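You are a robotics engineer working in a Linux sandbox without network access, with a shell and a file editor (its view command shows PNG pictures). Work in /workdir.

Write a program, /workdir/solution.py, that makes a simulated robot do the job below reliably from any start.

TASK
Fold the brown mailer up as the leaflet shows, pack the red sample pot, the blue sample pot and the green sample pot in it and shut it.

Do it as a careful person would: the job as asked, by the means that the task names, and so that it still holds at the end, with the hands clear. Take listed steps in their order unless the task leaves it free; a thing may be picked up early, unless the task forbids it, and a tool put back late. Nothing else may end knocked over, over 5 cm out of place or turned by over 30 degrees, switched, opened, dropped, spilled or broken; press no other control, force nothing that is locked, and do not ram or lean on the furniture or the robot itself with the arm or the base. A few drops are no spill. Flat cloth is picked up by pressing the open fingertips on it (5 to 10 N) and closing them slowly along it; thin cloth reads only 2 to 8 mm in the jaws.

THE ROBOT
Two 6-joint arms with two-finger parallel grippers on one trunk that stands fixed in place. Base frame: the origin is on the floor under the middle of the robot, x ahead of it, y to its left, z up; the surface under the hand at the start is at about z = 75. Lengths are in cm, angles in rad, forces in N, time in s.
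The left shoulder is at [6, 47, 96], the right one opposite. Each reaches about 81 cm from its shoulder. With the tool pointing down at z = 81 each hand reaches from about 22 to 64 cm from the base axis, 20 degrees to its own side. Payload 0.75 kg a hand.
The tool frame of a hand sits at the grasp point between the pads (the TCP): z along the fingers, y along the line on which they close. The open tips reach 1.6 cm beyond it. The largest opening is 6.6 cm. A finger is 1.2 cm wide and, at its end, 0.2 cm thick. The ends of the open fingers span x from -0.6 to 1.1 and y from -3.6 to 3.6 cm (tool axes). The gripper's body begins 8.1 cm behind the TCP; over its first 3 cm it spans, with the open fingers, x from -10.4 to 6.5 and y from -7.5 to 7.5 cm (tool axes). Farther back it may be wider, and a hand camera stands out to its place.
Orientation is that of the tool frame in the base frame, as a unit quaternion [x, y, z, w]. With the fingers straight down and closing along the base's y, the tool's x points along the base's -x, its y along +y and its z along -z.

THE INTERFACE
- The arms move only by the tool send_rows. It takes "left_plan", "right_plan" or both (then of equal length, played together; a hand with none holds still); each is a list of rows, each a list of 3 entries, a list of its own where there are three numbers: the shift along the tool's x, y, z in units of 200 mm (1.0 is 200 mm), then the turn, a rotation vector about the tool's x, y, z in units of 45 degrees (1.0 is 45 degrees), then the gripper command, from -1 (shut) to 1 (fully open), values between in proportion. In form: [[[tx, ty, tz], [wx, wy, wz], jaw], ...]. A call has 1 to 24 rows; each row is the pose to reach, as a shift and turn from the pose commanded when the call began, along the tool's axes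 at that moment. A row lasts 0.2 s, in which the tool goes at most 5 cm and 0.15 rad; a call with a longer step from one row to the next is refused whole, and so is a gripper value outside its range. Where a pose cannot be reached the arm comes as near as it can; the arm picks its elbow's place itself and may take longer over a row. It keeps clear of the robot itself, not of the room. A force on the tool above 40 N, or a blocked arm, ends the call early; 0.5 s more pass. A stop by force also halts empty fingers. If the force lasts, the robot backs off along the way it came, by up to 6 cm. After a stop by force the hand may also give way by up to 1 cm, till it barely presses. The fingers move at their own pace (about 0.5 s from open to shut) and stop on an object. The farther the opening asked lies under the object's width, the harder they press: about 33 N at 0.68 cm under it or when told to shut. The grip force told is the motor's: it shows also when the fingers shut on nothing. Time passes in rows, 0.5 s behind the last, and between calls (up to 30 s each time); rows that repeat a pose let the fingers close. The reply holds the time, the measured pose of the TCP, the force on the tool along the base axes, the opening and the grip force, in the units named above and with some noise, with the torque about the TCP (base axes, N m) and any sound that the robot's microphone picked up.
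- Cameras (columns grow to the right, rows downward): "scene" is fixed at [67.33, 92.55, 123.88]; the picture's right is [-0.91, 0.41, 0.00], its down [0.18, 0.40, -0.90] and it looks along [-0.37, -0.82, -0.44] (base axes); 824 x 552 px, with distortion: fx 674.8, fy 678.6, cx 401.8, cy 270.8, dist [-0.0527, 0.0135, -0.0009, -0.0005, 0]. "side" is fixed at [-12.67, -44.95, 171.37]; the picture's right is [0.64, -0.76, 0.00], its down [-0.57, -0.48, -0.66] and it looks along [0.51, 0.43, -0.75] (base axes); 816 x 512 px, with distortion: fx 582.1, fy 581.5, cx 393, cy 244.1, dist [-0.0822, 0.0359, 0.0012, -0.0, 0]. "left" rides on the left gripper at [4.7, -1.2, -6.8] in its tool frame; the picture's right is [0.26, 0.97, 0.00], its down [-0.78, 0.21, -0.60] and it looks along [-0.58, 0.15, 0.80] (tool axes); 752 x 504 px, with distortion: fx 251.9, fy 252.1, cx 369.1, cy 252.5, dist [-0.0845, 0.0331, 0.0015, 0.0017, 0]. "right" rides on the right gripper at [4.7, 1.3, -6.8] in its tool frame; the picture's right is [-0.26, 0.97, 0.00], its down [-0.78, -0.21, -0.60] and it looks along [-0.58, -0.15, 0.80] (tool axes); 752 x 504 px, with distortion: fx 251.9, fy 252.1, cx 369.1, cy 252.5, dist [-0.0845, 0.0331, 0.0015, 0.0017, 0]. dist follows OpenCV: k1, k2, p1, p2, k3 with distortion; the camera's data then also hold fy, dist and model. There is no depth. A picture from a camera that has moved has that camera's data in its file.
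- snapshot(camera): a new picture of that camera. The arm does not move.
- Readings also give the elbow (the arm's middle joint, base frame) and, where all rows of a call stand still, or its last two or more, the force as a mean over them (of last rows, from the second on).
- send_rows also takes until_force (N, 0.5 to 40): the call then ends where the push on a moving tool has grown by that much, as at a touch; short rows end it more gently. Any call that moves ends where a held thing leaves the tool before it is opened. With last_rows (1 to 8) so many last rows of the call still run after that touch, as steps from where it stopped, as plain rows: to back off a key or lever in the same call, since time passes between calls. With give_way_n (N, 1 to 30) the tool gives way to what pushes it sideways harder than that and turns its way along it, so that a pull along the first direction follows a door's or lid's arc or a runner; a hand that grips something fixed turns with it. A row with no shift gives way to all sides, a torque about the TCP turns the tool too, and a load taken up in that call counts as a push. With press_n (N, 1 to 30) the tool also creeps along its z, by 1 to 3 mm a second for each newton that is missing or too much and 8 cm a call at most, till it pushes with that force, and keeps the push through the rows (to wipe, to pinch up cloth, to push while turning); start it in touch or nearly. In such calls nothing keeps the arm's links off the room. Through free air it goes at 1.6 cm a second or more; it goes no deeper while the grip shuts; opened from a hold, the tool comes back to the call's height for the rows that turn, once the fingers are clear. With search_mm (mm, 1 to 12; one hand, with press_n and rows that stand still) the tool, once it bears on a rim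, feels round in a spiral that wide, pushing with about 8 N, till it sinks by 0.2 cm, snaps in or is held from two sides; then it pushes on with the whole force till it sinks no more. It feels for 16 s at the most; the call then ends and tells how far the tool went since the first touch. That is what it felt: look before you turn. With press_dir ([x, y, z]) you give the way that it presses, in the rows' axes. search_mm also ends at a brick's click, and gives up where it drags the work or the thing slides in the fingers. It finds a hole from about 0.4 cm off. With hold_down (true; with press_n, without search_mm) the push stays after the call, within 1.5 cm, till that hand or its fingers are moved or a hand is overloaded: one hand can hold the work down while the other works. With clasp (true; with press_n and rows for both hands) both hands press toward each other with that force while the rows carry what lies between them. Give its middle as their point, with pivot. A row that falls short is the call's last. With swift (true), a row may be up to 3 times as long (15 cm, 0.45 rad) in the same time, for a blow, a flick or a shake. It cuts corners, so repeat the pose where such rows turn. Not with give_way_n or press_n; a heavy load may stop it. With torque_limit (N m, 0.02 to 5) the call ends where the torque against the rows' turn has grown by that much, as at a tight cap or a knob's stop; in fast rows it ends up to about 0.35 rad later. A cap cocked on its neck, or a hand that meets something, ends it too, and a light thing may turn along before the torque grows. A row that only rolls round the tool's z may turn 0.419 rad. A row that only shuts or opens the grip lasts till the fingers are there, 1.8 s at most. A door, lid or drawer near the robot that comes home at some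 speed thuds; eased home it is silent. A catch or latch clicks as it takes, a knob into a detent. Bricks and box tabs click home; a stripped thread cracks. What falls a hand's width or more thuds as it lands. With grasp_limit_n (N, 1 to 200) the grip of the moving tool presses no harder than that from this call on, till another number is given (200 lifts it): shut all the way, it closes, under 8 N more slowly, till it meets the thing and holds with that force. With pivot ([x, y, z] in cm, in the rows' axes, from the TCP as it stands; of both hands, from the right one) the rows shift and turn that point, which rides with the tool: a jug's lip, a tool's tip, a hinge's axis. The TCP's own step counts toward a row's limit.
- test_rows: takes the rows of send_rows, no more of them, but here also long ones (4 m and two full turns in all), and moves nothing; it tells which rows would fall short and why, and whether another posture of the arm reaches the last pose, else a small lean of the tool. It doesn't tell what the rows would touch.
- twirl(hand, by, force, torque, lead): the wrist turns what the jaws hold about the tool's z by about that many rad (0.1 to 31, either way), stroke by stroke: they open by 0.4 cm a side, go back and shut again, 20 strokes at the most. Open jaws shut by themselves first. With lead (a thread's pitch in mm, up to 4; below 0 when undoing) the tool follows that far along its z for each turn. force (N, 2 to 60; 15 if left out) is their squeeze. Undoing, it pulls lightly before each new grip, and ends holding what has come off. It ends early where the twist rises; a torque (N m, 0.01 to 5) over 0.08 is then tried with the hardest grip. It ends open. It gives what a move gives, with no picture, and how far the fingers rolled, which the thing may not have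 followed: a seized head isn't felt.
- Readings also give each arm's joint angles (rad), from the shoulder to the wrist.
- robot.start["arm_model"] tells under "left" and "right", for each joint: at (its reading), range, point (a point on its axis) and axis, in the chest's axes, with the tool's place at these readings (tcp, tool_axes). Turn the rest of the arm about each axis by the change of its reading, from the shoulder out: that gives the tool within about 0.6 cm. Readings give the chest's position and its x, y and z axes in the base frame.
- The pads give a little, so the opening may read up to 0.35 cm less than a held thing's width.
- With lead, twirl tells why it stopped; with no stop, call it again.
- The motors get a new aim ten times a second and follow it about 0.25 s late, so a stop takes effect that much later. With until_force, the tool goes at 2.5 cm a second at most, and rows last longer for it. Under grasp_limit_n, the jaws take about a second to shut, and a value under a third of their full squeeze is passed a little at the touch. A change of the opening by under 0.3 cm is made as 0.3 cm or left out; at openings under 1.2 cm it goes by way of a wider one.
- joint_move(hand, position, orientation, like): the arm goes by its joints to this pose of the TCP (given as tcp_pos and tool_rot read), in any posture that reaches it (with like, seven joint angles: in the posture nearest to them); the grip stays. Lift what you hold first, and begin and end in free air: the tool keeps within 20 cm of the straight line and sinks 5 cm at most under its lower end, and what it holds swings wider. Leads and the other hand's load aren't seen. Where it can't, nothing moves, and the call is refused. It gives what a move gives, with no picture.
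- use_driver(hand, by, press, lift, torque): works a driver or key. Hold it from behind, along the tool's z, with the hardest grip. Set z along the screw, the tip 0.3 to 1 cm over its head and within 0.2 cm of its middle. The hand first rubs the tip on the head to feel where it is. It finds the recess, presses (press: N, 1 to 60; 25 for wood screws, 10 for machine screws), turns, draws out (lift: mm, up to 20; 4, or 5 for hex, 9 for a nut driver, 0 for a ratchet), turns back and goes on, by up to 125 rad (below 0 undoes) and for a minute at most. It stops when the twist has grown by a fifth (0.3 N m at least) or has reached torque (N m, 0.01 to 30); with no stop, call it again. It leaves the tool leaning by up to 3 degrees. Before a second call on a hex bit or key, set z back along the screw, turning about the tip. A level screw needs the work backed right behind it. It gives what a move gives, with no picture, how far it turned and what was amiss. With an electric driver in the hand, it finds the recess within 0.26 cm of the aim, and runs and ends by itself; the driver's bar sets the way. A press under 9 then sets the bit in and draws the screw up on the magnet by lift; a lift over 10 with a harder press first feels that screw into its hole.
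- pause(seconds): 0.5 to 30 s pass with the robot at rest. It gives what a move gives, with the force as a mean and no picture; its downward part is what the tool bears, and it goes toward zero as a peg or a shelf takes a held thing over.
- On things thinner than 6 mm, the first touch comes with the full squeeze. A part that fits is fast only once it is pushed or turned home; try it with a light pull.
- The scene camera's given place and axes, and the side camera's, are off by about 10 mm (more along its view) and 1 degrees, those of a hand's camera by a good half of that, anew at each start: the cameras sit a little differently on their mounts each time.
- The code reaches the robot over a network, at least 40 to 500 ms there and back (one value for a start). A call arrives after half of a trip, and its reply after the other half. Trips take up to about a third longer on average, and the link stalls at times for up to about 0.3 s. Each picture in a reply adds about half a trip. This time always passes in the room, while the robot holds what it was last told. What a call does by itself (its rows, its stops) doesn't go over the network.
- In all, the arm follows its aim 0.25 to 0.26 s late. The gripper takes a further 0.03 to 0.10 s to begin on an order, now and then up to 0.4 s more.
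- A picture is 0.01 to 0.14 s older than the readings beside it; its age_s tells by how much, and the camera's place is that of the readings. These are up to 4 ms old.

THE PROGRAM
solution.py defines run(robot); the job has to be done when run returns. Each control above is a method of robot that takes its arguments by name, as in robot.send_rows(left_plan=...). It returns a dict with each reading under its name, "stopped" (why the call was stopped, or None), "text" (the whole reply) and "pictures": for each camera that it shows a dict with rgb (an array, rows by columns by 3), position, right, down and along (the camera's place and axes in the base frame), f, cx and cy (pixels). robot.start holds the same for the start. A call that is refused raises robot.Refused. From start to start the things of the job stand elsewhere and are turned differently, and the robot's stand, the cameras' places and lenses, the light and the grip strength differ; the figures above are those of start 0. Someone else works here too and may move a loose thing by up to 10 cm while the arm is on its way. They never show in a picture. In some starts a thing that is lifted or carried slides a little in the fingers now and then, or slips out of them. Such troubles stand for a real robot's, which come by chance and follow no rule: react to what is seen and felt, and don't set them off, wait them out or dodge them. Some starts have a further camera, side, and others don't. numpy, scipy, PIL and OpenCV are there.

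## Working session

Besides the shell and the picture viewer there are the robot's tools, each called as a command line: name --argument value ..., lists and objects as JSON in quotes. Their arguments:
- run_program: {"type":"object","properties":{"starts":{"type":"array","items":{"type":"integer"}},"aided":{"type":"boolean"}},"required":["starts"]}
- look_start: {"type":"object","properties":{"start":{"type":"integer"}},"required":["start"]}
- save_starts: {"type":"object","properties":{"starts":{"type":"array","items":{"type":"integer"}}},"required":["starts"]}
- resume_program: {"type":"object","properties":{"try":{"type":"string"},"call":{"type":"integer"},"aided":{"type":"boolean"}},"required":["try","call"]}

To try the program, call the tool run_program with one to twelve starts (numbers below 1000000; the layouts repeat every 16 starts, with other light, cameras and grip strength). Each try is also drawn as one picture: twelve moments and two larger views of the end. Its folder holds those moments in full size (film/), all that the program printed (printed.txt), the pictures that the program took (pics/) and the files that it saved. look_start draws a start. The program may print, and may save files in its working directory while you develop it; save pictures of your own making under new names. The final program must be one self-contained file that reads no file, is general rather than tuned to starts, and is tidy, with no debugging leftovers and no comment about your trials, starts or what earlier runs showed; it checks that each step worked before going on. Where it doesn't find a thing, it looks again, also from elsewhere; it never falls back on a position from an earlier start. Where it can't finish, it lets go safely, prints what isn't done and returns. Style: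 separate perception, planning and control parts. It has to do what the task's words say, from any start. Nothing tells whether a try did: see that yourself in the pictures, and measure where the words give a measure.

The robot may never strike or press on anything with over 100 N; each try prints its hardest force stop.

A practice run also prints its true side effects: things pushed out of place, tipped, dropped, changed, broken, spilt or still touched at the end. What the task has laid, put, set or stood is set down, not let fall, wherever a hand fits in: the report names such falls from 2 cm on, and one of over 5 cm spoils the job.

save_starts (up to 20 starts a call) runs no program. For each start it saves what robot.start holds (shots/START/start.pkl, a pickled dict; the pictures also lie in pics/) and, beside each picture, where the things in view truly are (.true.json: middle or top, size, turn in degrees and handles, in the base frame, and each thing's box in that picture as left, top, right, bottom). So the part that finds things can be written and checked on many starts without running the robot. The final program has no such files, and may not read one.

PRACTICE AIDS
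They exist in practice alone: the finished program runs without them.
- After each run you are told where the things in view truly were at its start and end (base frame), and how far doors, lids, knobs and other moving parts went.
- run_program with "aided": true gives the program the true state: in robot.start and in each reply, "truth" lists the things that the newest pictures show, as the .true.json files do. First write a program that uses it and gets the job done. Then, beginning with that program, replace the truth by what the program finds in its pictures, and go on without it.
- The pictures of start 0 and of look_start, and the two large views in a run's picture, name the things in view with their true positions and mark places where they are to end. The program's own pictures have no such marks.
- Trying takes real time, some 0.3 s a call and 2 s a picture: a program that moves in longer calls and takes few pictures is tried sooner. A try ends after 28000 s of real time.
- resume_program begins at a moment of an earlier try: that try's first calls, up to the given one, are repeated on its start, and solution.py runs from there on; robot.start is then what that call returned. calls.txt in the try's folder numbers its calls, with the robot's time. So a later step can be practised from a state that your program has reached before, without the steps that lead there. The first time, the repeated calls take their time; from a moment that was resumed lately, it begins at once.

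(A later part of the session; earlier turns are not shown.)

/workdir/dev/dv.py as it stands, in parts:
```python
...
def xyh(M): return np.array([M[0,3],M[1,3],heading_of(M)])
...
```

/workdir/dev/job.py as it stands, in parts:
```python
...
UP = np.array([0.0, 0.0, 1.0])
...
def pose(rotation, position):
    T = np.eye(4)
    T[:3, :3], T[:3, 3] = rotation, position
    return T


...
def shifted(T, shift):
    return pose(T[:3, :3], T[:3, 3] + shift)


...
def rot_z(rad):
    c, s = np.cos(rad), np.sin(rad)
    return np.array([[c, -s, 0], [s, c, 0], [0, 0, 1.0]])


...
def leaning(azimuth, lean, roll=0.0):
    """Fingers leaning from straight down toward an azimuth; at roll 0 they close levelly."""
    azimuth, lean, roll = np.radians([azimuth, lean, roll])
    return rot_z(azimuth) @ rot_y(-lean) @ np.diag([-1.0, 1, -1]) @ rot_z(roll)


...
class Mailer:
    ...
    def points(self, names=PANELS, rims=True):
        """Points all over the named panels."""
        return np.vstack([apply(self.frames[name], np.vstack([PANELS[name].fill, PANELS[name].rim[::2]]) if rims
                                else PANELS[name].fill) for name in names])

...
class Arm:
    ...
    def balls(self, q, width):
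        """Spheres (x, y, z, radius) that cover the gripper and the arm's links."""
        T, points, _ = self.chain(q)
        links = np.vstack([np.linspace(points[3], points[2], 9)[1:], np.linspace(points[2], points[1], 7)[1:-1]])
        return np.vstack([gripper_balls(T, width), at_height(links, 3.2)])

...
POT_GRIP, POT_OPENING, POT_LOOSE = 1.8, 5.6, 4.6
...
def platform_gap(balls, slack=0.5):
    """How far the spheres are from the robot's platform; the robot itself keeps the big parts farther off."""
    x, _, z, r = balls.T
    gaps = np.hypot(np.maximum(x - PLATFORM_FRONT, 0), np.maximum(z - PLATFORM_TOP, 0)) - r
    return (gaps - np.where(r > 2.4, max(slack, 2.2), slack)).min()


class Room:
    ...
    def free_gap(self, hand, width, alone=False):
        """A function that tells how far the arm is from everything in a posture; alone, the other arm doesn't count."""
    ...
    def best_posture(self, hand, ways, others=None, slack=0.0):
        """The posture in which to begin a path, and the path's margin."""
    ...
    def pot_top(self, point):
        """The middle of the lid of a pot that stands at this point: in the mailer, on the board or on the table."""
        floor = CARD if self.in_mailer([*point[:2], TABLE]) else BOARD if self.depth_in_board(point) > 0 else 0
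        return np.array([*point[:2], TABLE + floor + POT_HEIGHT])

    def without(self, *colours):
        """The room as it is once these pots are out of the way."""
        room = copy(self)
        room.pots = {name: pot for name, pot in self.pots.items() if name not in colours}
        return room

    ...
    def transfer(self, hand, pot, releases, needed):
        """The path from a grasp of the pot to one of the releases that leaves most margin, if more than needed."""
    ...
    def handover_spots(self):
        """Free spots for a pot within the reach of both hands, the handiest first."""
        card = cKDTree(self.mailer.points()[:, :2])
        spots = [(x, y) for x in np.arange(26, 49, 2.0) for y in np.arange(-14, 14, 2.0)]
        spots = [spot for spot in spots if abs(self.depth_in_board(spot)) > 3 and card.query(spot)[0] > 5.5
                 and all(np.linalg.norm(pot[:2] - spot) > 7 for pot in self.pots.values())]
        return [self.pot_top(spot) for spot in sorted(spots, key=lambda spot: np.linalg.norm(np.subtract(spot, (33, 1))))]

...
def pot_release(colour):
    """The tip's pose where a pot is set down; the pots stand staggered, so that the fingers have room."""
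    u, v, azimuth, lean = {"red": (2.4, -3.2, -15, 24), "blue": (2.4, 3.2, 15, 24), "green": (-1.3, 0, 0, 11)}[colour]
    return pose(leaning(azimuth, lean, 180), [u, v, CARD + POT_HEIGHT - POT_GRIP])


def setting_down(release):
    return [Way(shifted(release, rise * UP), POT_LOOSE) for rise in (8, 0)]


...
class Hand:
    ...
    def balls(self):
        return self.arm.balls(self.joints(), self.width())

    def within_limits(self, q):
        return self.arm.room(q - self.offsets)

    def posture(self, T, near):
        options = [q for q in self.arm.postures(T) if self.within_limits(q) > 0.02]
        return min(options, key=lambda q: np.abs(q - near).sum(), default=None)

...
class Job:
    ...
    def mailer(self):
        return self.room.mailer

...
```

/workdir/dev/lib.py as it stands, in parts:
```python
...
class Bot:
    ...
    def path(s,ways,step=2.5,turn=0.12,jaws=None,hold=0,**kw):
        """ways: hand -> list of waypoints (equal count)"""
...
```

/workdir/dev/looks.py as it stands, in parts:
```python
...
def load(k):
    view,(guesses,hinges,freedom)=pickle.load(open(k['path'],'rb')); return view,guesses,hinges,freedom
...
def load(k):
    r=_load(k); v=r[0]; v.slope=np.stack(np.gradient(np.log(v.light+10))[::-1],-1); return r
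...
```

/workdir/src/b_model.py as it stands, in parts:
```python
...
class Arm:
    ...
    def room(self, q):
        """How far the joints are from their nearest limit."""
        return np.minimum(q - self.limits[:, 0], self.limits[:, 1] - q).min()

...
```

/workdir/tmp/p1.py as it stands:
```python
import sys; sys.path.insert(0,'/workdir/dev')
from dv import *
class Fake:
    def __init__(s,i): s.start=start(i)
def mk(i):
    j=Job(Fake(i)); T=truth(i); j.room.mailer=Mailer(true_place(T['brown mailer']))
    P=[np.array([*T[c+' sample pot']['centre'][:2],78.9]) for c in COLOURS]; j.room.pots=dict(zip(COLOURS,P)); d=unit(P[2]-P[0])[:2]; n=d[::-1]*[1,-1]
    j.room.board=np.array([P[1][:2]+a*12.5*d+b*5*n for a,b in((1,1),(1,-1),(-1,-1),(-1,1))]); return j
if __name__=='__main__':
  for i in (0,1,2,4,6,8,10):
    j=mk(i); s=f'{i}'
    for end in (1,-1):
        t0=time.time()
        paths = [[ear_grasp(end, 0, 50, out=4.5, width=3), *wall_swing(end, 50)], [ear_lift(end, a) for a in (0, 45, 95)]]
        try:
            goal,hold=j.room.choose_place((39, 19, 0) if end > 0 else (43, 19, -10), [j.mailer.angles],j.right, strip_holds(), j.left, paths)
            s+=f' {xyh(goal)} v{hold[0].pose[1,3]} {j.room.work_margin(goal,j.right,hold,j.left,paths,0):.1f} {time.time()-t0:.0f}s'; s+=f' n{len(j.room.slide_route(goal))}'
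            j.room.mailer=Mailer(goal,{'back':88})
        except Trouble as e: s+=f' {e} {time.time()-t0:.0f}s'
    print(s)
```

```bash
cd /workdir; sed -n 340,670p src/d_plan.py
```

```text
    def transfer(self, hand, pot, releases, needed):
        """The path from a grasp of the pot to one of the releases that leaves most margin, if more than needed."""
        gap, best = self.free_gap(hand, POT_OPENING, alone=True), (needed, None)
        for release in releases:
            for turn in (0, -20, 20, -40, 40, -60, -80):
                grasp = pose(rot_z(np.radians(turn)) @ release[:3, :3], pot - POT_GRIP * UP)
                ways = [Way(shifted(grasp, rise * UP), POT_OPENING) for rise in (6, 0, 8)] + setting_down(release)
                q, margin = self.best_posture(hand, ways)
                if margin > best[0]:
                    margin = min(margin, gap(q), gap(hand.posture(grasp, q)) + 0.3, self.ENOUGH) - 0.002 * abs(turn)
                    best = max(best, (margin, ways), key=lambda option: option[0])
            if best[0] > self.ENOUGH - 0.3:
                break
        return best[1]

    def choose_transfer(self, colour):
        """The hand that moves a pot next, and its path: the left into the mailer, else the right to within its reach."""
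        room, (left, right) = self.without(colour), self.hands.values()
        pot, release = self.pots[colour], self.mailer.place @ pot_release(colour)
        for needed in (0.6, 0.1):
            if ways := room.transfer(left, pot, [release], needed - 0.25):
                return left, ways
            for spot in self.handover_spots():
                azimuth = np.degrees(np.arctan2(*(spot - right.arm.shoulder)[1::-1]))
                releases = [pose(leaning(azimuth - turn, lean), spot - POT_GRIP * UP)
                            for lean in (5, 18, 30, 42) for turn in (0, 30)]
                if room.transfer(left, spot, [release], needed) and (ways := room.transfer(right, pot, releases, needed)):
                    return right, ways
        raise Trouble(f"no hand gets the {colour} pot to the mailer")

    def handover_spots(self):
        """Free spots for a pot within the reach of both hands, the handiest first."""
        card = cKDTree(self.mailer.points()[:, :2])
        spots = [(x, y) for x in np.arange(26, 49, 2.0) for y in np.arange(-14, 14, 2.0)]
        spots = [spot for spot in spots if abs(self.depth_in_board(spot)) > 3 and card.query(spot)[0] > 5.5
                 and all(np.linalg.norm(pot[:2] - spot) > 7 for pot in self.pots.values())]
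        return [self.pot_top(spot) for spot in sorted(spots, key=lambda spot: np.linalg.norm(np.subtract(spot, (33, 1))))]

    def blinds(self, hand, balls):
        """The spheres that may stand before a hand's camera."""
        pots = [[*(pot - UP * POT_HEIGHT / 2), 2.8] for pot in self.pots.values()]
        return np.vstack([balls[:FINGER_BALLS], hand.other().balls(), *pots])

    def viewpoints(self, hand, points, azimuths, leans, distances, count):
        """Free postures from which the hand's camera sees the most of these points, each with the share that it sees."""
        gap, chance, found = self.free_gap(hand, OPEN), np.random.default_rng(0), []
        for _ in range(100 * count):
            sight = leaning(chance.uniform(*sorted(azimuths)), chance.uniform(*leans), chance.uniform(-180, 180))
            R = sight @ rot_y(np.radians(14))
            T = pose(R, points.mean(0) - sight[:, 2] * chance.uniform(*distances) - R @ hand.mount[:3, 3])
            for q in hand.arm.postures(T):
                if (hand.within_limits(q) > 0.08 and abs(q[4]) > BENT_WRIST and hand.arm.extent(q)[1] < self.NEAR
                        and gap(q) > 3.5):
                    x, y, z = apply(inverse(T @ hand.mount), points).T
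                    hidden = out_of_sight((T @ hand.mount)[:3, 3], points, self.blinds(hand, hand.arm.balls(q, OPEN)))
                    found.append((np.mean((np.abs(x) < 1.35 * z) & (np.abs(y) < 0.95 * z) & ~hidden), q))
            if len(found) >= 3 * count:
                break
        return sorted(found, key=lambda pair: -pair[0])[:count]


def telling_postures(hand, options, target, count):
    """The postures whose pictures of the target tell most about the joints' offsets."""
    def information(q):
        _, points, axes = hand.arm.chain(q)
        J = np.c_[np.cross(axes, target - points), axes].T
        J = np.c_[J, np.eye(6)[:, [0, 1, 5]]] / sigmas_of(0.1, 0.4)[:, None]
        return J.T @ J
    known, chosen = np.diag(np.r_[np.full(6, 400.0), 1e-2, 1e-2, 1.0]), [hand.q]
    for _ in range(count):
        options = [q for q in options if np.abs(q - chosen[-1]).max() > 0.4] or options
        chosen.append(max(options, key=lambda q: np.linalg.slogdet(known + information(q))[1]
                          - 0.05 * np.abs(q - chosen[-1]).sum()))
        known = known + information(chosen[-1])
    return chosen[1:]


# ---- paths, in the mailer's frame

TIPPED = 13
# Fingertips turn the blank best on a side strip, whose narrow panels rub the table close to them.
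TURNING_SPOTS = [(u, v, lean) for u, lean in ((0, 0), (-1.8, 0), (1.8, 0), (1.8, -14)) for v in (-15.9, 15.9)]
SLIDING_SPOTS = [(9, 0, 0), (18, 0, 0), (0, 0, 0)]


def card_gap(ways, angles):
    """How far the gripper, but for its fingertips, keeps from the mailer's raised panels."""
    card = Mailer(np.eye(4), angles).points()
    tree = cKDTree(np.vstack([card[card[:, 2] > 1], -100 * UP]))
    balls = np.vstack([gripper_balls(way.pose, way.width) for way in ways])
    return (tree.query(balls[:, :3])[0] - balls[:, 3])[balls[:, 3] > 0.6].min() - CARD / 2


def drag_presses(arm, place, spots):
    """Two fingertips on these spots (u, v, lean), across the arm, so that its softest joint lets both bear alike."""
    shoulder = apply(inverse(place), arm.shoulder)
    return [pose(leaning(np.degrees(np.arctan2(v - shoulder[1], u - shoulder[0])), lean), [u, v, CARD]) for u, v, lean in spots]


def dragging(path):
    """The steps of fingertips that slide the blank along a path of tip poses (base frame).

    The blank only turns while it slides, so a turn is made with strokes to and fro, and the wrist winds up first."""
    winding = np.clip(0.7 * difference(path[-1], path[0])[5], -0.05, 0.05)
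    path, poses = [path[0], *(nudged(T, np.r_[np.zeros(5), winding]) for T in path[1:])], []
    for a, b in zip(path, path[1:]):
        distance, angle = apart(a, b)
        strokes = int(np.ceil(max(0, 35 * angle - distance - 1) / 5))
        count = int(max(distance / 0.7, 10 * strokes, angle / 0.04)) + 1
        for share in np.arange(1, count + 1) / count:
            T = blend(a, b, share)
            poses.append(shifted(T, T[:3, 0] * 1.25 * (1 - np.cos(2 * np.pi * strokes * share))))
    return [Way(T) for T in poses]


def strip_holds():
    """Ways for the right hand to pin the flat right strip down, out of the way of the lid's wing."""
    return [[Way(pose(leaning(90, lean), [0, -v, z])) for z in (5, CARD)] for v, lean in ((19.5, 24), (20.5, 32))]


def edge_lift(edge, inward, length, angle):
    """The outer finger's pad against a flat flap's edge, once friction has lifted the flap by this angle."""
    R = leaning(np.degrees(np.arctan2(inward[1], inward[0])), 10, -90)
    c, s = cos_sin(angle)
    outward, onward = UP * s - inward * c, UP * c + inward * s
    pad = edge + inward * length + outward * (length - np.interp(angle, [60, 90], [0, 0.5]))
    push = onward * np.interp(angle, [0, 35], [0, 1.5]) - outward * np.interp(angle, [10, 60], [2.5, 1.0])
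    return Way(pose(R, pad + R[:, 1] * np.sign(R[2, 1]) * OPEN / 2), OPEN, push)


def ear_lift(end, angle):
    return edge_lift(np.array([8.3 * end, HALF_WIDTH + EAR, 0]), np.array([0, -1.0, 0]), EAR, angle)


def ear_grasp(end, wall, ear, out=0.0, width=0.0):
    """The fingers round the left ear of a wall, with the wall and the ear at these angles."""
    (c, s), (ce, se), (cs, ss) = cos_sin(wall), cos_sin(ear), cos_sin(30)
    up_wall, off_wall = np.array([end * c, 0, s]), np.array([-end * s, 0, c])
    along_ear = ce * np.array([0, 1.0, 0]) + se * off_wall
    z, x = -cs * along_ear - ss * up_wall, ss * along_ear - cs * up_wall
    tip = np.array([HALF_DEPTH * end, HALF_WIDTH, CARD / 2]) + 2.3 * up_wall + (1.9 + out) * along_ear
    return Way(pose(np.c_[x, np.cross(z, x), z], tip), width)


def wall_swing(end, beyond):
    """Swings a wall by its ear from beyond this angle far over the base, so that it springs back to upright."""
    stations = ((15, 54), (30, 50), (45, 43), (60, 32), (75, 18), (90, 0), (105, -15), (120, -25), (135, -32),
                (150, -36), (165, -38), (175, -39))
    return [ear_grasp(end, wall, ear) for wall, ear in stations if wall > beyond + 5]


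def wall_return(end):
    """Brings the wall back upright and leaves its ear a little raised."""
    return [*wall_swing(end, 80)[-2::-1], ear_grasp(end, 90, 30), ear_grasp(end, 90, 15),
            ear_grasp(end, 90, 15, out=7, width=4)]


def tipping(side, angles):
    """The motion that raises one side of the mailer, and the creases that the table bends on the other.

    Ears that still stick out keep the outer wall under them flat."""
    if angles[part_name(-side, "outer")] > 45:
        return turn_about(np.array([0, -side * STRIP_HINGE, 0]), [side, 0, 0], TIPPED), {}
    return turn_about(np.array([0, -side * (STRIP_HINGE + WALL), 0]), [side, 0, 0], TIPPED), strip_shape(-side, 0, TIPPED)


def approach(way, distance):
    """A way and the one before it, from which the fingers come straight on."""
    return [way._replace(pose=shifted(way.pose, -distance * way.pose[:3, 2]), push=np.zeros(3)), way]


def wall_hold(side, v, lean, roll):
    """The hand on this side takes the front wall between its fingers."""
    return approach(Way(pose(leaning(-90 * side, lean, roll), [-HALF_DEPTH, v, 3.5]), 3.5), 5.5)


def balanced_holds(side):
    """Holds near the line about which the tipped mailer balances."""
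    return [wall_hold(side, 0.8, 40, 180), wall_hold(side, 0.8, 35, 0)]


def aside_holds(side):
    """Holds that leave the other side of the mailer free."""
    return [wall_hold(side, v * side, lean, 180) for v, lean in ((3, 35), (3, 42), (4, 24), (5.3, 10))]


def flap_fold(hinge, outward, inward, R, crease, radii, last):
    """One fingertip pushes a flap over to the last angle, while the other keeps behind the panel that it hangs on."""
    ways = []
    for angle in range(-40, last + 1, 15):
        (c, s), radius = cos_sin(angle), np.interp(angle, [95, 140], radii)
        offset = radius * s + np.interp(angle, [70, 110], [-0.35, 0.2])
        width = max(1.4, offset + np.interp(angle, [100, 135], [1.2, 0.4]))
        push = 0.6 * crease_moment(max(angle, 0), crease) / radius * (inward * max(c, 0) - outward * s)
        ways.append(Way(pose(R, hinge + outward * radius * c + inward * (offset - width / 2)), width, push))
    return [*approach(ways[0], 5), *ways[1:]]


def ear_fold(end, side, wall, lean=64):
    """Folds an ear in, and at the end brings its wall upright from this angle."""
    foot = np.array([HALF_DEPTH * end, HALF_WIDTH * side, 0])
    ways = flap_fold(foot + 2.7 * UP, np.array([0, side, 0]), np.array([-end, 0, 0]), leaning(-90 * side, lean),
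                     crease=5.6, radii=(3.5, 3.0), last=140)
    return [placed(turn_about(foot, [0, end, 0], np.interp(i, [9, 13], [90 - wall, 0])), [way])[0] for i, way in enumerate(ways)]


def on_inner_wall(side, outer, inner, u, radius):
    """A point on the face of the inner wall that lay on the table, and the way in which it is pushed."""
    frame = Mailer(np.eye(4), strip_shape(side, outer, inner)).frames[part_name(side, "inner")]
    return apply(frame, [u, side * (STRIP_HINGE + WALL + STRIP_TOP + radius), -CARD / 2]), frame[:3, 2]


def strip_raise(side, lean=70):
    """Shut fingers go under a side strip and bend it up over the base."""
    ways = []
    for outer, inner in ((-6, -6), (8, 10), (20, 27), (35, 48), (50, 70), (65, 92), (78, 112), (90, 132), (92, 155)):
        point, onward = on_inner_wall(side, outer, inner, -1.5, 4.2)
        tip = point - onward * np.interp(inner, [0, 60], [1.8, 0.3])
        ways.append(Way(pose(leaning(-90 * side, lean), tip), 0.0, onward * crease_moment(max(outer, 0), 12) / 10.5))
    return [ways[0]._replace(pose=shifted(ways[0].pose, [0, 4.5 * side, 0.5])), *ways]


def roll_push(side, radius, outer, inner):
    """One fingertip pushes the inner wall over, this far from its crease, while the other keeps outside the outer wall."""
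    point, onward = on_inner_wall(side, outer, inner, 0.6, np.interp(inner, [100, 230], [radius - 0.4, radius]))
    point = point - onward * np.interp(inner, [80, 120, 180], [0.8, 0.2, 0])
    beyond = STRIP_HINGE + WALL * cos_sin(outer)[0] + np.interp(inner, [195, 215, 250], [1.0, 0.6, 0.2])
    width = np.clip(beyond - point[1] * side, 1.4 if inner < 200 else 0, OPEN)
    inward = np.interp(outer, [50, 90], [0, 1.5]) * np.interp(inner, [205, 230], [1, 0])
    down = np.interp(inner, [110, 190, 230, 255], [0, 3, 2.5, 0]) * 3.9 / radius
    return Way(pose(leaning(0, 20, 180), point + [0, side * width / 2, 0]), width, np.array([0, -side * inward, -down]))


def strip_roll(side, outer=53, inner=84, tilt=27):
    """Rolls a side strip, raised to these angles, over the ears; the last two ways shut the fingers on it.

    One that is half rolled already is first pushed upright by the outer finger, with the hand tilted."""
    push = partial(roll_push, side, 4.8 if inner - outer < 70 else 4.1)
    if inner - outer < 70:
        upright = max(inner + 105 - outer, 135)
        ways = [push(*station) for station in np.linspace((outer, inner), (90, upright), 6)]
        away = -on_inner_wall(side, outer, inner, 0, 0)[1]
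        shifts = (2 * away + 4 * UP, 1.5 * away)
    else:
        upright, R, ways = min(inner + 88 - outer, 215), rot_exp([-side * np.radians(tilt), 0, 0]) @ leaning(0, 20, 180), []
        for angle in np.linspace(outer - 2, 90, 5):
            c, s = cos_sin(angle)
            pad = np.array([0.6, side * (STRIP_HINGE + 5.4 * c + 0.2), 5.4 * s])
            ways.append(Way(pose(R, pad - R[:, 1] * np.sign(R[1, 1]) * side * OPEN / 2), OPEN, np.array([0, -side * 2.5 * s, 0])))
        ways += [between(ways[-1], push(90, upright), share) for share in (0.35, 0.7, 1)]
        shifts = (np.array([0, side, 0]) - 4 * R[:, 2], np.array([0, side, 0]))
    ways += [push(90, angle) for angle in range(150, 271, 15) if angle > upright + 4]
    return [Way(shifted(ways[0].pose, shift), ways[0].width) for shift in shifts] + ways


def strip_grasp(side):
    """The fingers come down on both sides of a wall that is rolled in but not yet locked."""
    way = Way(pose(leaning(0, 20, 180), [0.6, side * (STRIP_HINGE - 0.9), 1.8]), 4.0)
    return [Way(shifted(way.pose, height * UP), way.width) for height in (8.5, 5.5, 0)]


def pot_release(colour):
    """The tip's pose where a pot is set down; the pots stand staggered, so that the fingers have room."""
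    u, v, azimuth, lean = {"red": (2.4, -3.2, -15, 24), "blue": (2.4, 3.2, 15, 24), "green": (-1.3, 0, 0, 11)}[colour]
    return pose(leaning(azimuth, lean, 180), [u, v, CARD + POT_HEIGHT - POT_GRIP])


def setting_down(release):
    return [Way(shifted(release, rise * UP), POT_LOOSE) for rise in (8, 0)]


LID_FOOT = np.array([HALF_DEPTH, 0, WALL + CARD / 2])


def lid_hold(side, lean=75, depth=1.5):
    """The hand on this side takes the upright lid between its fingers, this far past the flat wing."""
    tip = LID_FOOT + [0, side * (WING_HINGE - depth), 6.7 - 0.45 * depth]
    return approach(Way(pose(leaning(-90 * side, lean), tip), 4.0), 7 + depth)


def wall_righting(back):
    """The open right hand forks the flat wing and swings the back wall from this angle to just past upright."""
    fork = approach(Way(pose(leaning(75, 75), LID_FOOT + [0, -10, 8.5]), 3.0), 5.5)
    stations = [placed(turn_about(np.array([HALF_DEPTH, 0, 0]), [0, 1, 0], 90 - angle), fork)
                for angle in (*np.linspace(back, 101, 4), 92)]
    return [stations[0][0], *(way for _, way in stations), stations[-1][0]]


def wing_fold(side, lean=72):
    """Folds a wing in and ends far over it, where the fingers keep the mailer from turning."""
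    return flap_fold(LID_FOOT + [0, side * WING_HINGE, 6.3], np.array([0, side, 0]), np.array([-1, 0, 0]),
                     leaning(-90 * side, lean), crease=10.3, radii=(3.7, 3.9), last=155)


def tuck_roll(lean=84):
    """The left hand takes the tuck flap from the side, turns it about its crease and half way back, and leaves."""
    crease = LID_FOOT + LID * UP
    grasp = Way(pose(leaning(-90, lean, 180), crease + [0, 5.8, 2.9]), 4.0)
    turns = [Way(turn_about(crease, [0, -1, 0], angle) @ grasp.pose, 0.0) for angle in (*range(0, 136, 15), 115, 95, 75)]
    return [*approach(grasp, 5), *turns, approach(turns[-1]._replace(width=3.5), 4)[0]]


def corner_pinch(angles, spare=0.0):
    """The fingers over the corner between the lid and the tuck flap; on an upright lid they come from the left."""
    frames, crease = Mailer(np.eye(4), angles).frames, PANELS["tuck"].hinge
    on_lid, on_tuck = (apply(frames[name], crease + [way, 0, -CARD / 2]) for name, way in (("lid", -3.2), ("tuck", 3.2)))
    middle = (on_lid + on_tuck) / 2
    R = fingers_along(middle - apply(frames["lid"], crease), on_lid - on_tuck)
    R = R @ rot_y(np.radians(np.interp(angles["lid"], [0, 65], [-42, 0])))
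    along, across = frames["lid"][:3, 0], frames["lid"][:3, 2]
    push = across * crease_moment(max(angles["lid"], 0), 16.5) / 10 - along * np.interp(angles["lid"], [30, 65], [4, 0])
    return Way(pose(R, middle), min(np.linalg.norm(on_lid - on_tuck) + spare, OPEN), push)


def lid_push(lid, lean, width, force):
    """One fingertip on the lid, the other out in front of it."""
    frame = Mailer(np.eye(4), {"back": 90, "lid": lid}).frames["lid"]
    R, (c, s) = leaning(0, lean, 90), cos_sin(lean)
    pad = apply(frame, PANELS["tuck"].hinge + [-3.2, 0, -CARD / 2])
    return Way(pose(R, pad - np.array([c, 0, s]) * width / 2), width, frame[:3, 2] * force)


def shutting(angles):
    """Pinches the tuck flap in, leads it behind the front wall, lets it go and presses the lid home."""
    over = corner_pinch(angles, spare=1.2)._replace(push=np.zeros(3))
    ways = [*approach(over, 5), *(corner_pinch(angles | {"tuck": tuck}) for tuck in np.linspace(angles["tuck"], 120, 4))]
    ways += [corner_pinch({"back": np.interp(lid, [0, 30], [angles["back"], 90]), "lid": lid, "tuck": 120})
             for lid in range(10, 71, 10)]
    return ways + [lid_push(*station) for station in ((72, 28, 4.2, 3), (73, 18, 6.2, 3), (80, 15, 6.4, 4), (90, 15, 6.4, 8))]
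```

```bash
cd /workdir; cat src/b_model.py | sed -n 1,245p; cat > tmp/q1.py <<'EOF'
import sys; sys.path.insert(0,'/workdir/tmp')
from p1 import *
for i in range(16):
    j=mk(i); print(i, xyh(j.mailer.place).round(0), {c[0]:p[:2].round(1).tolist() for c,p in j.room.pots.items()})
EOF
python3 tmp/q1.py
```

```text
# ======================================================================================
# Models: the mailer and the robot
# ======================================================================================
# The mailer's frame lies under the middle of its base: u toward the lid, v to the left.
# A side is +1 (left) or -1 (right); an end is +1 (back, with the lid) or -1 (front).

CARD = 0.3
HALF_DEPTH, HALF_WIDTH, WALL = 5.9, 9.0, 6.3
STRIP_HINGE, STRIP_TOP, INNER_WALL = 9.3, 0.7, 6.1
EAR, LID, TUCK, WING, WING_HINGE = 5.3, 11.45, 5.55, 5.25, 8.25
PINCHED = 1.0
POT_RADIUS, POT_HEIGHT, BOARD = 1.9, 3.4, 0.5
TAPS_HEIGHT = TABLE + 20
LABEL = [(14, -6), (22, -6), (22, 6), (14, 6)]
SIDE_NAMES, END_NAMES = {1: "left", -1: "right"}, {1: "back", -1: "front"}

Panel = namedtuple("Panel", "parent hinge axis corners rim along fill")


def ear_name(end, side):
    return f"{SIDE_NAMES[side]} {END_NAMES[end]} ear"


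def part_name(side, part):
    return f"{SIDE_NAMES[side]} {part}"


def make_panel(parent, hinge, outward, corners):
    corners = np.array(corners, float)
    rim, along = [], []
    for a, b in zip(corners, np.roll(corners, -1, 0)):
        count = max(1, round(np.linalg.norm(b - a) / 0.5))
        for i in range(count):
            rim += [[*(a + (b - a) * (i + 0.5) / count), z] for z in (-CARD / 2, CARD / 2)]
            along += [[*unit(b - a), 0]] * 2
    return Panel(parent, np.array([*hinge, 0.0]), np.array([outward[1], -outward[0], 0.0]), corners,
                 np.array(rim), np.array(along), at_height(polygon_grid(corners, 0.9), 0))


def make_panels():
    """The blank as it lies flat; each panel hangs on its parent by a crease."""
    def rectangle(u0, u1, v0, v1):
        return [(u0, v0), (u1, v0), (u1, v1), (u0, v1)]
    ear = [(6.3, 9.0), (11.9, 9.0), (11.9, 11.5), (10.3, 14.3), (6.3, 14.3)]
    wing = [(12.6, 8.25), (22.9, 8.25), (21.2, 13.5), (17.6, 13.55), (16.0, 12.65), (14.6, 11.6), (13.4, 10.1)]
    tuck = [(23.65, -7.7), (27.6, -7.7), (28.7, -7.2), (29.2, -6.2),
            (29.2, 6.2), (28.7, 7.2), (27.6, 7.7), (23.65, 7.7)]
    panels = {"base": make_panel(None, (0, 0), (1, 0), rectangle(-5.9, 5.9, -9.3, 9.3)),
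              "front": make_panel("base", (-5.9, 0), (-1, 0), rectangle(-12.2, -5.9, -9, 9)),
              "back": make_panel("base", (5.9, 0), (1, 0), rectangle(5.9, 12.2, -9, 9)),
              "lid": make_panel("back", (12.2, 0), (1, 0), rectangle(12.2, 23.65, -8.25, 8.25)),
              "tuck": make_panel("lid", (23.65, 0), (1, 0), tuck)}
    for side in SIDE_NAMES:
        outer, top, inner = (part_name(side, part) for part in ("outer", "top", "inner"))
        parts = [(ear_name(end, side), END_NAMES[end], 9.0, np.multiply(ear, (end, 1))) for end in END_NAMES]
        parts += [(part_name(side, "wing"), "lid", 8.25, wing),
                  (outer, "base", 9.3, rectangle(-6.05, 6.05, 9.3, 15.6)),
                  (top, outer, 15.6, rectangle(-5.45, 5.45, 15.6, 16.3)),
                  (inner, top, 16.3, rectangle(-5.45, 5.45, 16.3, 22.4))]
        for name, parent, hinge, corners in parts:
            panels[name] = make_panel(parent, (0, hinge * side), (0, side), np.multiply(corners, (1, side)))
    return panels


PANELS = make_panels()


def carried_by(hinge, name):
    """Whether a panel moves with a crease."""
    return name is not None and (name == hinge or carried_by(hinge, PANELS[name].parent))


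def crease_range(name):
    if name in END_NAMES.values() or name.endswith("outer"):
        return -3, 100
    return (-3, 110) if name.endswith(("top", "inner")) else (-30, 130)


class Mailer:
    """Where the mailer stands and how far each crease is folded."""

    def __init__(self, place, angles=None):
        self.place = place
        self.angles = {name: 0.0 for name in PANELS} | (angles or {})
        self.frames = {"base": place @ pose(np.eye(3), UP * CARD / 2)}
        for name, panel in PANELS.items():
            if panel.parent:
                self.frames[name] = self.frames[panel.parent] @ turn_about(panel.hinge, panel.axis, self.angles[name])

    def placed(self, place):
        return Mailer(place, self.angles)

    def folded(self, angles):
        return Mailer(self.place, self.angles | angles)

    def carrying(self, name, angles):
        """The place at which a mailer with other angles has this panel where it is now."""
        return self.frames[name] @ inverse(self.folded(angles).frames[name]) @ self.place

    def points(self, names=PANELS, rims=True):
        """Points all over the named panels."""
        return np.vstack([apply(self.frames[name], np.vstack([PANELS[name].fill, PANELS[name].rim[::2]]) if rims
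                                else PANELS[name].fill) for name in names])

    def point(self, *local):
        return apply(self.place, local)

    def direction(self, *local):
        return self.place[:3, :3] @ local

    def strip(self, side):
        """How far the outer and the inner wall on this side have turned from flat."""
        outer, top, inner = (self.angles[part_name(side, part)] for part in ("outer", "top", "inner"))
        return outer, outer + top + inner

    def stands(self, side):
        """Whether this side wall is upright, as it stays only with its inner wall rolled in."""
        return self.strip(side)[0] > 78


def crease_moment(angle, length):
    """The moment (N cm) that a crease of this length takes to fold it so far."""
    return 2.2 * length * np.radians(min(angle, 0.4 * angle + 7.2))


def strip_shape(side, outer, inner):
    """The creases of a side strip whose outer and inner walls have turned by these angles from flat."""
    top = np.interp(inner - outer, [0, 32, 60, 120, 180], [0, 30, 50, 72, 90])
    return {part_name(side, "outer"): outer, part_name(side, "top"): top, part_name(side, "inner"): inner - outer - top}


def tray_shape():
    """The creases once the four walls stand and are locked."""
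    shape = {"front": 90, "back": 90, "lid": 0}
    for side in SIDE_NAMES:
        shape |= strip_shape(side, 90, 270) | {ear_name(end, side): 90 for end in END_NAMES}
    return shape


def lying_flat(angles):
    """The creases of the strips that only the table has bent."""
    return {name: 0 for side in SIDE_NAMES if angles[part_name(side, "outer")] < 15 for name in strip_shape(side, 0, 0)}


# Poses of a hand are those of its tip frame: the tool's axes, midway between the fingertips.
TIP = pose(np.eye(3), [0.44, 0.0, 1.6])
OPEN = 6.6
JOINTS = [0, 1, 3, 4, 5, 6]
BENT_ELBOW, BENT_WRIST = 0.75, 0.3
PLATFORM_FRONT, PLATFORM_TOP = 18.0, 83.3


class Arm:
    """Kinematics of one arm, from its joint angles to its tip frame."""
    UPPER, FORE, HAND = np.array([5.955, 0, 30.0]), 30.0, 19.97
    TIGHTEST_ELBOW = 2.72

    def __init__(self, start, name):
        model = start["arm_model"][name]
        self.shoulder = np.array(model["point"][1]) + np.round(start["chest position"], 1)
        self.sense = model["axis"][0][2]
        self.limits = np.array(model["range"])[JOINTS]
        self.limits[2, 1] = min(self.limits[2, 1], self.TIGHTEST_ELBOW)

    def chain(self, q):
        """The tip frame, and a point on each joint's axis and that axis."""
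        R0 = rot_z(self.sense * q[0])
        R1 = R0 @ rot_y(q[1])
        R2 = R1 @ rot_y(q[2])
        R3 = R2 @ rot_z(self.sense * q[3])
        R4 = R3 @ rot_y(q[4])
        R5 = R4 @ rot_z(self.sense * q[5])
        elbow = self.shoulder + R1 @ self.UPPER
        wrist = elbow + R2[:, 2] * self.FORE
        axes = [self.sense * UP, R0[:, 1], R1[:, 1], self.sense * R2[:, 2], R3[:, 1], self.sense * R4[:, 2]]
        return (pose(R5, wrist + R5[:, 2] * self.HAND) @ TIP,
                np.array([self.shoulder, self.shoulder, elbow, wrist, wrist, wrist]), np.array(axes))

    def forward(self, q):
        return self.chain(q)[0]

    def room(self, q):
        """How far the joints are from their nearest limit."""
        return np.minimum(q - self.limits[:, 0], self.limits[:, 1] - q).min()

    def postures(self, T):
        """The elbow-up joint angles that give this tip frame."""
        reach = apply(T, -TIP[:3, 3] - UP * self.HAND) - self.shoulder
        upper, crook = np.linalg.norm(self.UPPER), np.arctan2(self.UPPER[0], self.UPPER[2])
        cosine = (reach @ reach - upper ** 2 - self.FORE ** 2) / (2 * upper * self.FORE)
        if abs(cosine) >= 1:
            return []
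        yaw, bend = np.arctan2(reach[1], reach[0]), np.arccos(cosine)
        lift = (np.arctan2(np.hypot(*reach[:2]), reach[2]) - crook
                - np.arctan2(self.FORE * np.sin(bend), upper + self.FORE * cosine))
        W = (rot_z(yaw) @ rot_y(lift + bend + crook)).T @ T[:3, :3]
        return [np.array([self.sense * yaw, lift, bend + crook, self.sense * np.arctan2(k * W[1, 2], k * W[0, 2]),
                          k * np.arccos(np.clip(W[2, 2], -1, 1)), self.sense * np.arctan2(k * W[2, 1], -k * W[2, 0])])
                for k in (1, -1)]

    def balls(self, q, width):
        """Spheres (x, y, z, radius) that cover the gripper and the arm's links."""
        T, points, _ = self.chain(q)
        links = np.vstack([np.linspace(points[3], points[2], 9)[1:], np.linspace(points[2], points[1], 7)[1:-1]])
        return np.vstack([gripper_balls(T, width), at_height(links, 3.2)])

    def extent(self, q):
        """How far ahead, and how far from the robot's axis, the gripper reaches."""
        x, y, _ = apply(self.forward(q), GRIPPER[:, :3]).T
        return np.array([(x + GRIPPER[:, 3]).max(), (np.hypot(x, y) + GRIPPER[:, 3]).max()])


def make_gripper():
    """Spheres in the tip frame: x, y, z, radius, and the finger they ride on (0 for the body)."""
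    balls = []
    for finger in (1, -1):
        for back in (0.4, 1.2, 2.2, 3.4, 4.8, 6.3, 7.8):
            half = 0.1 + min(back, 6.8) * 0.17
            spread = 0.6 + min(back, 6.8) * 0.35 - half
            for x in [0] if back < 1 else [-spread, spread] if back < 3 else [-spread, 0, spread]:
                balls.append([x - 0.06 * back, finger * half, -back, max(half, 0.35), finger])
    balls += [[x, y, -11.2, 1.7, 0] for x in (-2.0, 1.2) for y in np.linspace(-6, 6, 7)]
    balls += [[4.2, y, z, 2.1, 0] for y in (-1.2, 1.2) for z in (-9.8, -11.6)]
    balls += [[-8.4, y, z, 2.5, 0] for y in (-1, 1) for z in (-14.4, -16.1)] + [[-4.9, 0, -14.6, 2, 0]]
    return np.array(balls + [[-0.44, 0, z, 3.6, 0] for z in (-14.6, -18.1, -21.6)])


GRIPPER = make_gripper()
FINGER_BALLS = np.count_nonzero(GRIPPER[:, 4])


def gripper_balls(T, width):
    return np.c_[apply(T, GRIPPER[:, :3] + np.outer(GRIPPER[:, 4], [0, width / 2, 0])), GRIPPER[:, 3]]


def out_of_sight(eye, points, balls):
    """Which points the robot's platform or the spheres hide from the eye."""
    rays, to_balls = points - eye, balls[:, :3] - eye
    lengths = np.linalg.norm(rays, axis=1, keepdims=True)
    along = rays / lengths @ to_balls.T
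    behind_balls = ((to_balls ** 2).sum(1) - along ** 2 < balls[:, 3] ** 2) & (along > 0) & (along < lengths)
    at_top = eye[0] + rays[:, 0] * np.clip((PLATFORM_TOP - eye[2]) / (rays[:, 2] + 1e-9), 0, 1)
    return behind_balls.any(1) | (np.minimum(at_top, points[:, 0]) < PLATFORM_FRONT + 1) & (points[:, 2] < PLATFORM_TOP)
0 [ 29.  30. -30.] {'r': [24.1, -0.9], 'b': [31.6, -1.0], 'g': [39.1, -1.2]}
1 [ 33.  17. -18.] {'r': [36.7, -25.7], 'b': [35.0, -18.4], 'g': [33.2, -11.1]}
2 [34. 27. -1.] {'r': [35.1, -16.3], 'b': [35.7, -8.8], 'g': [36.3, -1.3]}
3 [42. 22.  0.] {'r': [27.2, -13.0], 'b': [34.6, -12.2], 'g': [42.1, -11.4]}
4 [30. 18. 65.] {'r': [44.7, -11.2], 'b': [50.0, -5.8], 'g': [55.2, -0.5]}
5 [31. 20. -2.] {'r': [28.1, -14.1], 'b': [35.6, -14.1], 'g': [43.1, -14.2]}
6 [42. 24.  3.] {'r': [30.0, -5.5], 'b': [37.4, -6.3], 'g': [44.9, -7.1]}
7 [40. 14. 36.] {'r': [38.6, -16.9], 'b': [34.4, -23.1], 'g': [30.2, -29.3]}
8 [42. 24. 39.] {'r': [28.3, 0.1], 'b': [35.7, -0.6], 'g': [43.2, -1.3]}
9 [33. 17. 29.] {'r': [28.0, -11.3], 'b': [35.5, -11.8], 'g': [43.0, -12.2]}
10 [ 27.  32. -11.] {'r': [33.6, -3.0], 'b': [33.0, -10.4], 'g': [32.4, -17.9]}
11 [36. 10. 10.] {'r': [37.0, -18.7], 'b': [44.4, -18.1], 'g': [51.9, -17.4]}
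12 [38. 12.  7.] {'r': [27.1, -22.8], 'b': [34.6, -22.5], 'g': [42.1, -22.1]}
13 [28.  9. 32.] {'r': [28.0, -35.4], 'b': [25.9, -28.2], 'g': [23.8, -21.0]}
14 [30. 17.  5.] {'r': [39.6, -12.5], 'b': [47.1, -13.1], 'g': [54.6, -13.7]}
15 [39. 15. 43.] {'r': [27.4, -15.1], 'b': [34.9, -16.3], 'g': [42.3, -17.5]}
```

```bash
cd /workdir; cat > tmp/q2.py <<'EOF'
import sys; sys.path.insert(0,'/workdir/tmp')
from p1 import *
j=pickle.load(open('tmp/dry2.pkl','rb')); R=j.room; room=R.without('red'); left,right=j.left,j.right
print(xyh(j.mailer.place), R.pots, R.board)
release=j.mailer.place@pot_release('red')
print('release', left.name, R.best_posture(left,setting_down(release))[1])
for spot in R.handover_spots():
    a=room.transfer(left,spot,[release],0.1); 
    azimuth = np.degrees(np.arctan2(*(spot - right.arm.shoulder)[1::-1]))
    releases = [pose(leaning(azimuth - turn, lean), spot - POT_GRIP * UP) for lean in (5, 18, 30, 42) for turn in (0, 30)]
    b=room.transfer(right,R.pots['red'],releases,0.1)
    if a or b: print(spot[:2],bool(a),bool(b))
EOF
python3 tmp/q2.py; sed -n '/def why/,/^def [a-z]*(/p' dev/dv.py
```

```text
[37.53 15.99 -1.79] {'red': array([ 35.1, -16.3,  78.9]), 'blue': array([35.7, -8.8, 78.9]), 'green': array([36.3, -1.3, 78.9])} [[ 41.68   3.26]
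 [ 31.71   4.06]
 [ 29.72 -20.86]
 [ 39.69 -21.66]]
release left 2.593969570739819
[28.  0.] False True
[28.  2.] False True
[28. -2.] False True
[26.  0.] False True
[26.  2.] False True
[28. -4.] False True
[26. -2.] False True
[26.  4.] False True
[26. -4.] False True
[26. -6.] False True
[26. -8.] False True
[ 26. -10.] False True
[44. -6.] False True
[46. -4.] False True
[44. -8.] False True
[ 26. -12.] False True
[46. -6.] False True
[48. -2.] False True
[ 44. -10.] False True
[46. -8.] False True
[48. -4.] False True
[ 26. -14.] False True
[48. -6.] False True
[ 44. -12.] False True
[ 46. -10.] False True
[48. -8.] False True
[ 46. -12.] False True
[ 44. -14.] False True
[ 48. -10.] False True
[ 46. -14.] False True
[ 48. -12.] False True
[ 48. -14.] False True
def why(room,hand,ways,others=None):
    """components of a path's margin, for each posture"""
    for q in hand.arm.postures(ways[0].pose):
        c=np.full(5,99.); q0=q; msg=''
        for i,way in enumerate([ways[0],*subdivide(ways[0],ways[1:],5.0,0.3)]):
            f=hand.posture(way.pose,q)
            if f is None or np.abs(f-q).max()>0.9: msg=f'breaks at {i}: {q} -> {hand.arm.postures(way.pose)}'; break
            q=f; b=hand.arm.balls(q,way.width)
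            c=np.minimum(c,[15*hand.within_limits(q),7*abs(q[4])-0.5,room.fixed_gap(b,False),room.FAR-(b[:,0]+b[:,3]).max(),99 if others is None else room.ball_gap(b,others)])
        print('  ',hand.name,q0.round(1),'lim/sing/fixed/far/other',c.round(1),msg[:150])
```

```bash
cd /workdir; cat > tmp/q2.py <<'EOF'
import sys; sys.path.insert(0,'/workdir/tmp')
from p1 import *
j=pickle.load(open('tmp/dry2.pkl','rb')); R=j.room; room=R.without('red'); left,right=j.left,j.right
release=j.mailer.place@pot_release('red')
gap=room.free_gap(left,POT_OPENING,alone=True)
card=cKDTree(j.mailer.points())
for spot in [(28,0),(28,2),(26,2),(26,4),(28,-4),(44,-4),(45,0)]:
    pot=R.pot_top(spot)
    for turn in (20,0,-20,-40,-60,-80):
        grasp = pose(rot_z(np.radians(turn)) @ release[:3, :3], pot - POT_GRIP * UP)
        ways = [Way(shifted(grasp, rise * UP), POT_OPENING) for rise in (6, 0, 8)] + setting_down(release)
        q,m=room.best_posture(left,ways)
        if q is None or not np.isfinite(m): print(spot,turn,'none'); continue
        g=left.posture(grasp,q); b=left.arm.balls(g,POT_OPENING)
        print(spot,turn,'m %.1f gap %.1f plat %.1f lim %.1f card %.1f'%(m,gap(g),platform_gap(b),15*left.within_limits(g),(card.query(b[:,:3])[0]-b[:,3]).min()-0.4),g.round(2))
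EOF
python3 tmp/q2.py; grep -h -B3 -A3 "robot's body" runs/076_start83/log.txt | cut -c1-330 | head -30
```

```text
(28, 0) 20 m -1.7 gap -1.7 plat -1.7 lim 7.4 card 4.0 [ 1.31  0.76  1.44 -0.52  0.92 -1.46]
(28, 0) 0 m -1.7 gap -1.7 plat -1.7 lim 8.5 card 2.9 [ 1.28  0.68  1.6  -0.55  0.7  -1.75]
(28, 0) -20 m -1.7 gap -1.7 plat -1.7 lim 9.4 card 2.1 [ 1.23  0.62  1.71 -0.49  0.5  -2.16]
(28, 0) -40 m -1.2 gap -1.2 plat -1.2 lim 3.1 card 0.9 [ 1.16  0.6   1.77 -0.19  0.37 -2.8 ]
(28, 0) -60 none
(28, 0) -80 none
(28, 2) 20 m -1.7 gap -1.7 plat -1.7 lim 8.2 card 2.9 [ 1.3   0.7   1.55 -0.55  0.87 -1.44]
(28, 2) 0 m -1.7 gap -1.7 plat -1.7 lim 9.2 card 1.8 [ 1.27  0.63  1.69 -0.58  0.66 -1.73]
(28, 2) -20 m -1.7 gap -1.7 plat -1.7 lim 10.0 card 0.8 [ 1.22  0.58  1.8  -0.52  0.46 -2.13]
(28, 2) -40 m -1.2 gap -1.2 plat -1.2 lim 2.9 card 0.1 [ 1.14  0.55  1.85 -0.19  0.33 -2.82]
(28, 2) -60 none
(28, 2) -80 none
(26, 2) 20 m -1.7 gap -1.7 plat -1.7 lim 8.3 card 4.8 [ 1.34  0.69  1.57 -0.55  0.88 -1.39]
(26, 2) 0 m -1.7 gap -1.7 plat -1.7 lim 9.4 card 3.7 [ 1.31  0.62  1.72 -0.6   0.66 -1.67]
(26, 2) -20 m -1.7 gap -1.7 plat -1.7 lim 10.2 card 2.6 [ 1.26  0.57  1.83 -0.56  0.46 -2.05]
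(26, 2) -40 m -1.7 gap -1.7 plat -1.7 lim 4.5 card 1.8 [ 1.19  0.54  1.89 -0.26  0.32 -2.71]
(26, 2) -60 none
(26, 2) -80 none
(26, 4) 20 m -1.7 gap -1.7 plat -1.7 lim 9.1 card 4.4 [ 1.33  0.64  1.67 -0.57  0.83 -1.37]
(26, 4) 0 m -1.7 gap -1.7 plat -1.7 lim 10.1 card 3.4 [ 1.3   0.57  1.81 -0.63  0.62 -1.64]
(26, 4) -20 m -1.7 gap -1.7 plat -1.7 lim 10.9 card 2.2 [ 1.25  0.52  1.91 -0.6   0.42 -2.02]
(26, 4) -40 m -1.7 gap -1.7 plat -1.7 lim 4.4 card 1.1 [ 1.17  0.5   1.97 -0.27  0.27 -2.72]
(26, 4) -60 none
(26, 4) -80 none
(28, -4) 20 m -1.7 gap -1.7 plat -1.7 lim 5.6 card 7.0 [ 1.33  0.88  1.2  -0.48  1.04 -1.52]
(28, -4) 0 m -1.7 gap -1.7 plat -1.7 lim 7.0 card 6.0 [ 1.3   0.78  1.39 -0.5   0.8  -1.81]
(28, -4) -20 m -1.7 gap -1.7 plat -1.7 lim 7.9 card 4.9 [ 1.26  0.72  1.52 -0.43  0.6  -2.2 ]
(28, -4) -40 m -1.2 gap -1.2 plat -1.2 lim 3.4 card 3.3 [ 1.2   0.69  1.59 -0.19  0.47 -2.79]
(28, -4) -60 none
(28, -4) -80 none
(44, -4) 20 m -1.0 gap 1.3 plat 7.9 lim 1.5 card 1.3 [ 1.06  1.15  0.65 -0.41  1.18 -1.9 ]
(44, -4) 0 m 0.7 gap -1.0 plat 8.2 lim 3.6 card -1.0 [ 1.03  1.01  0.94 -0.35  0.91 -2.23]
(44, -4) -20 m 1.4 gap -1.1 plat 9.5 lim 4.6 card -1.1 [ 0.98  0.94  1.07 -0.2   0.74 -2.68]
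(44, -4) -40 none
(44, -4) -60 none
(44, -4) -80 none
(45, 0) 20 m 0.8 gap -1.3 plat 8.8 lim 3.9 card -1.3 [ 1.01  0.99  0.97 -0.43  1.01 -1.88]
(45, 0) 0 m 1.8 gap -1.6 plat 9.2 lim 5.3 card -1.6 [ 0.97  0.89  1.16 -0.37  0.79 -2.24]
(45, 0) -20 m 1.4 gap -1.8 plat 9.9 lim 4.1 card -1.8 [ 0.92  0.85  1.26 -0.19  0.64 -2.74]
(45, 0) -40 none
(45, 0) -60 none
(45, 0) -80 none
== step9 done: call 578 t=1035 cpu=2
  place [36.71 15.48  1.76]
  [594] look#27 m=1.00 e=258 [36.9 15.2  2.2] z75.1 tilt [-0. -0.] front=91 back=91 lbe=91 lfe=92 lo=90 lt=90 li=90 rbe=100 rfe=94 ro=90 rt=90 ri=90 | TRUE [36.8, 15.1, 75.1] 2.0 tilt0 front=90 back=90 lbe=90 lfe=90 lo=90 lt=81 li=99 rbe=90 rfe=90 ro=90 rt=81 ri=98
  [603] send_rows None ["left hand out of reach, approached as far as the arm can: row 7 (row 7: the arm would meet the robot's body; short by 0.4 cm and 0.0 rad)"]
Trouble: the left arm fell short of its path.
  !! [603] t=1070 pack>take_pot>follow>g>follow>play
   TRUE [36.8, 15.1, 75.1] 2.0 tilt0 front=90 back=90 lbe=90 lfe=90 lo=90 lt=81 li=99 rbe=90 rfe=90 ro=90 rt=81 ri=98
  [613] look#29 m=0.99 e=253 [36.9 15.3  2.2] z75.2 tilt [0. 0.] front=91 back=91 lbe=91 lfe=92 lo=90 lt=90 li=90 rbe=100 rfe=94 ro=90 rt=90 ri=90 | TRUE [36.8, 15.1, 75.1] 2.0 tilt0 front=90 back=90 lbe=90 lfe=90 lo=90 lt=81 li=99 rbe=90 rfe=90 ro=90 rt=81 ri=98
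  place [36.87 15.26  2.18]
  [624] send_rows None ["left hand out of reach, approached as far as the arm can: row 7 (row 7: the arm would meet the robot's body; short by 0.7 cm and 0.0 rad)"]
Trouble: the left arm fell short of its path.
  !! [624] t=1100 pack>take_pot>follow>g>follow>play
   TRUE [36.8, 15.1, 75.1] 2.0 tilt0 front=90 back=90 lbe=90 lfe=90 lo=90 lt=81 li=99 rbe=90 rfe=90 ro=90 rt=81 ri=98
  [634] look#31 m=1.00 e=236 [36.8 15.1  2.2] z75.1 tilt [-0.  0.] front=91 back=91 lbe=91 lfe=92 lo=90 lt=90 li=90 rbe=100 rfe=94 ro=90 rt=90 ri=90 | TRUE [36.8, 15.1, 75.1] 2.0 tilt0 front=90 back=90 lbe=90 lfe=90 lo=90 lt=81 li=99 rbe=90 rfe=90 ro=90 rt=81 ri=98
  place [36.78 15.13  2.17]
  [647] send_rows None ["left hand out of reach, approached as far as the arm can: row 7 (row 7: the arm would meet the robot's body; short by 0.6 cm and 0.0 rad)"]
Trouble: the left arm fell short of its path.
  !! [647] t=1132 pack>take_pot>follow>g>follow>play
   TRUE [36.8, 15.1, 75.1] 2.0 tilt0 front=90 back=90 lbe=90 lfe=90 lo=90 lt=81 li=99 rbe=90 rfe=90 ro=90 rt=81 ri=98
```

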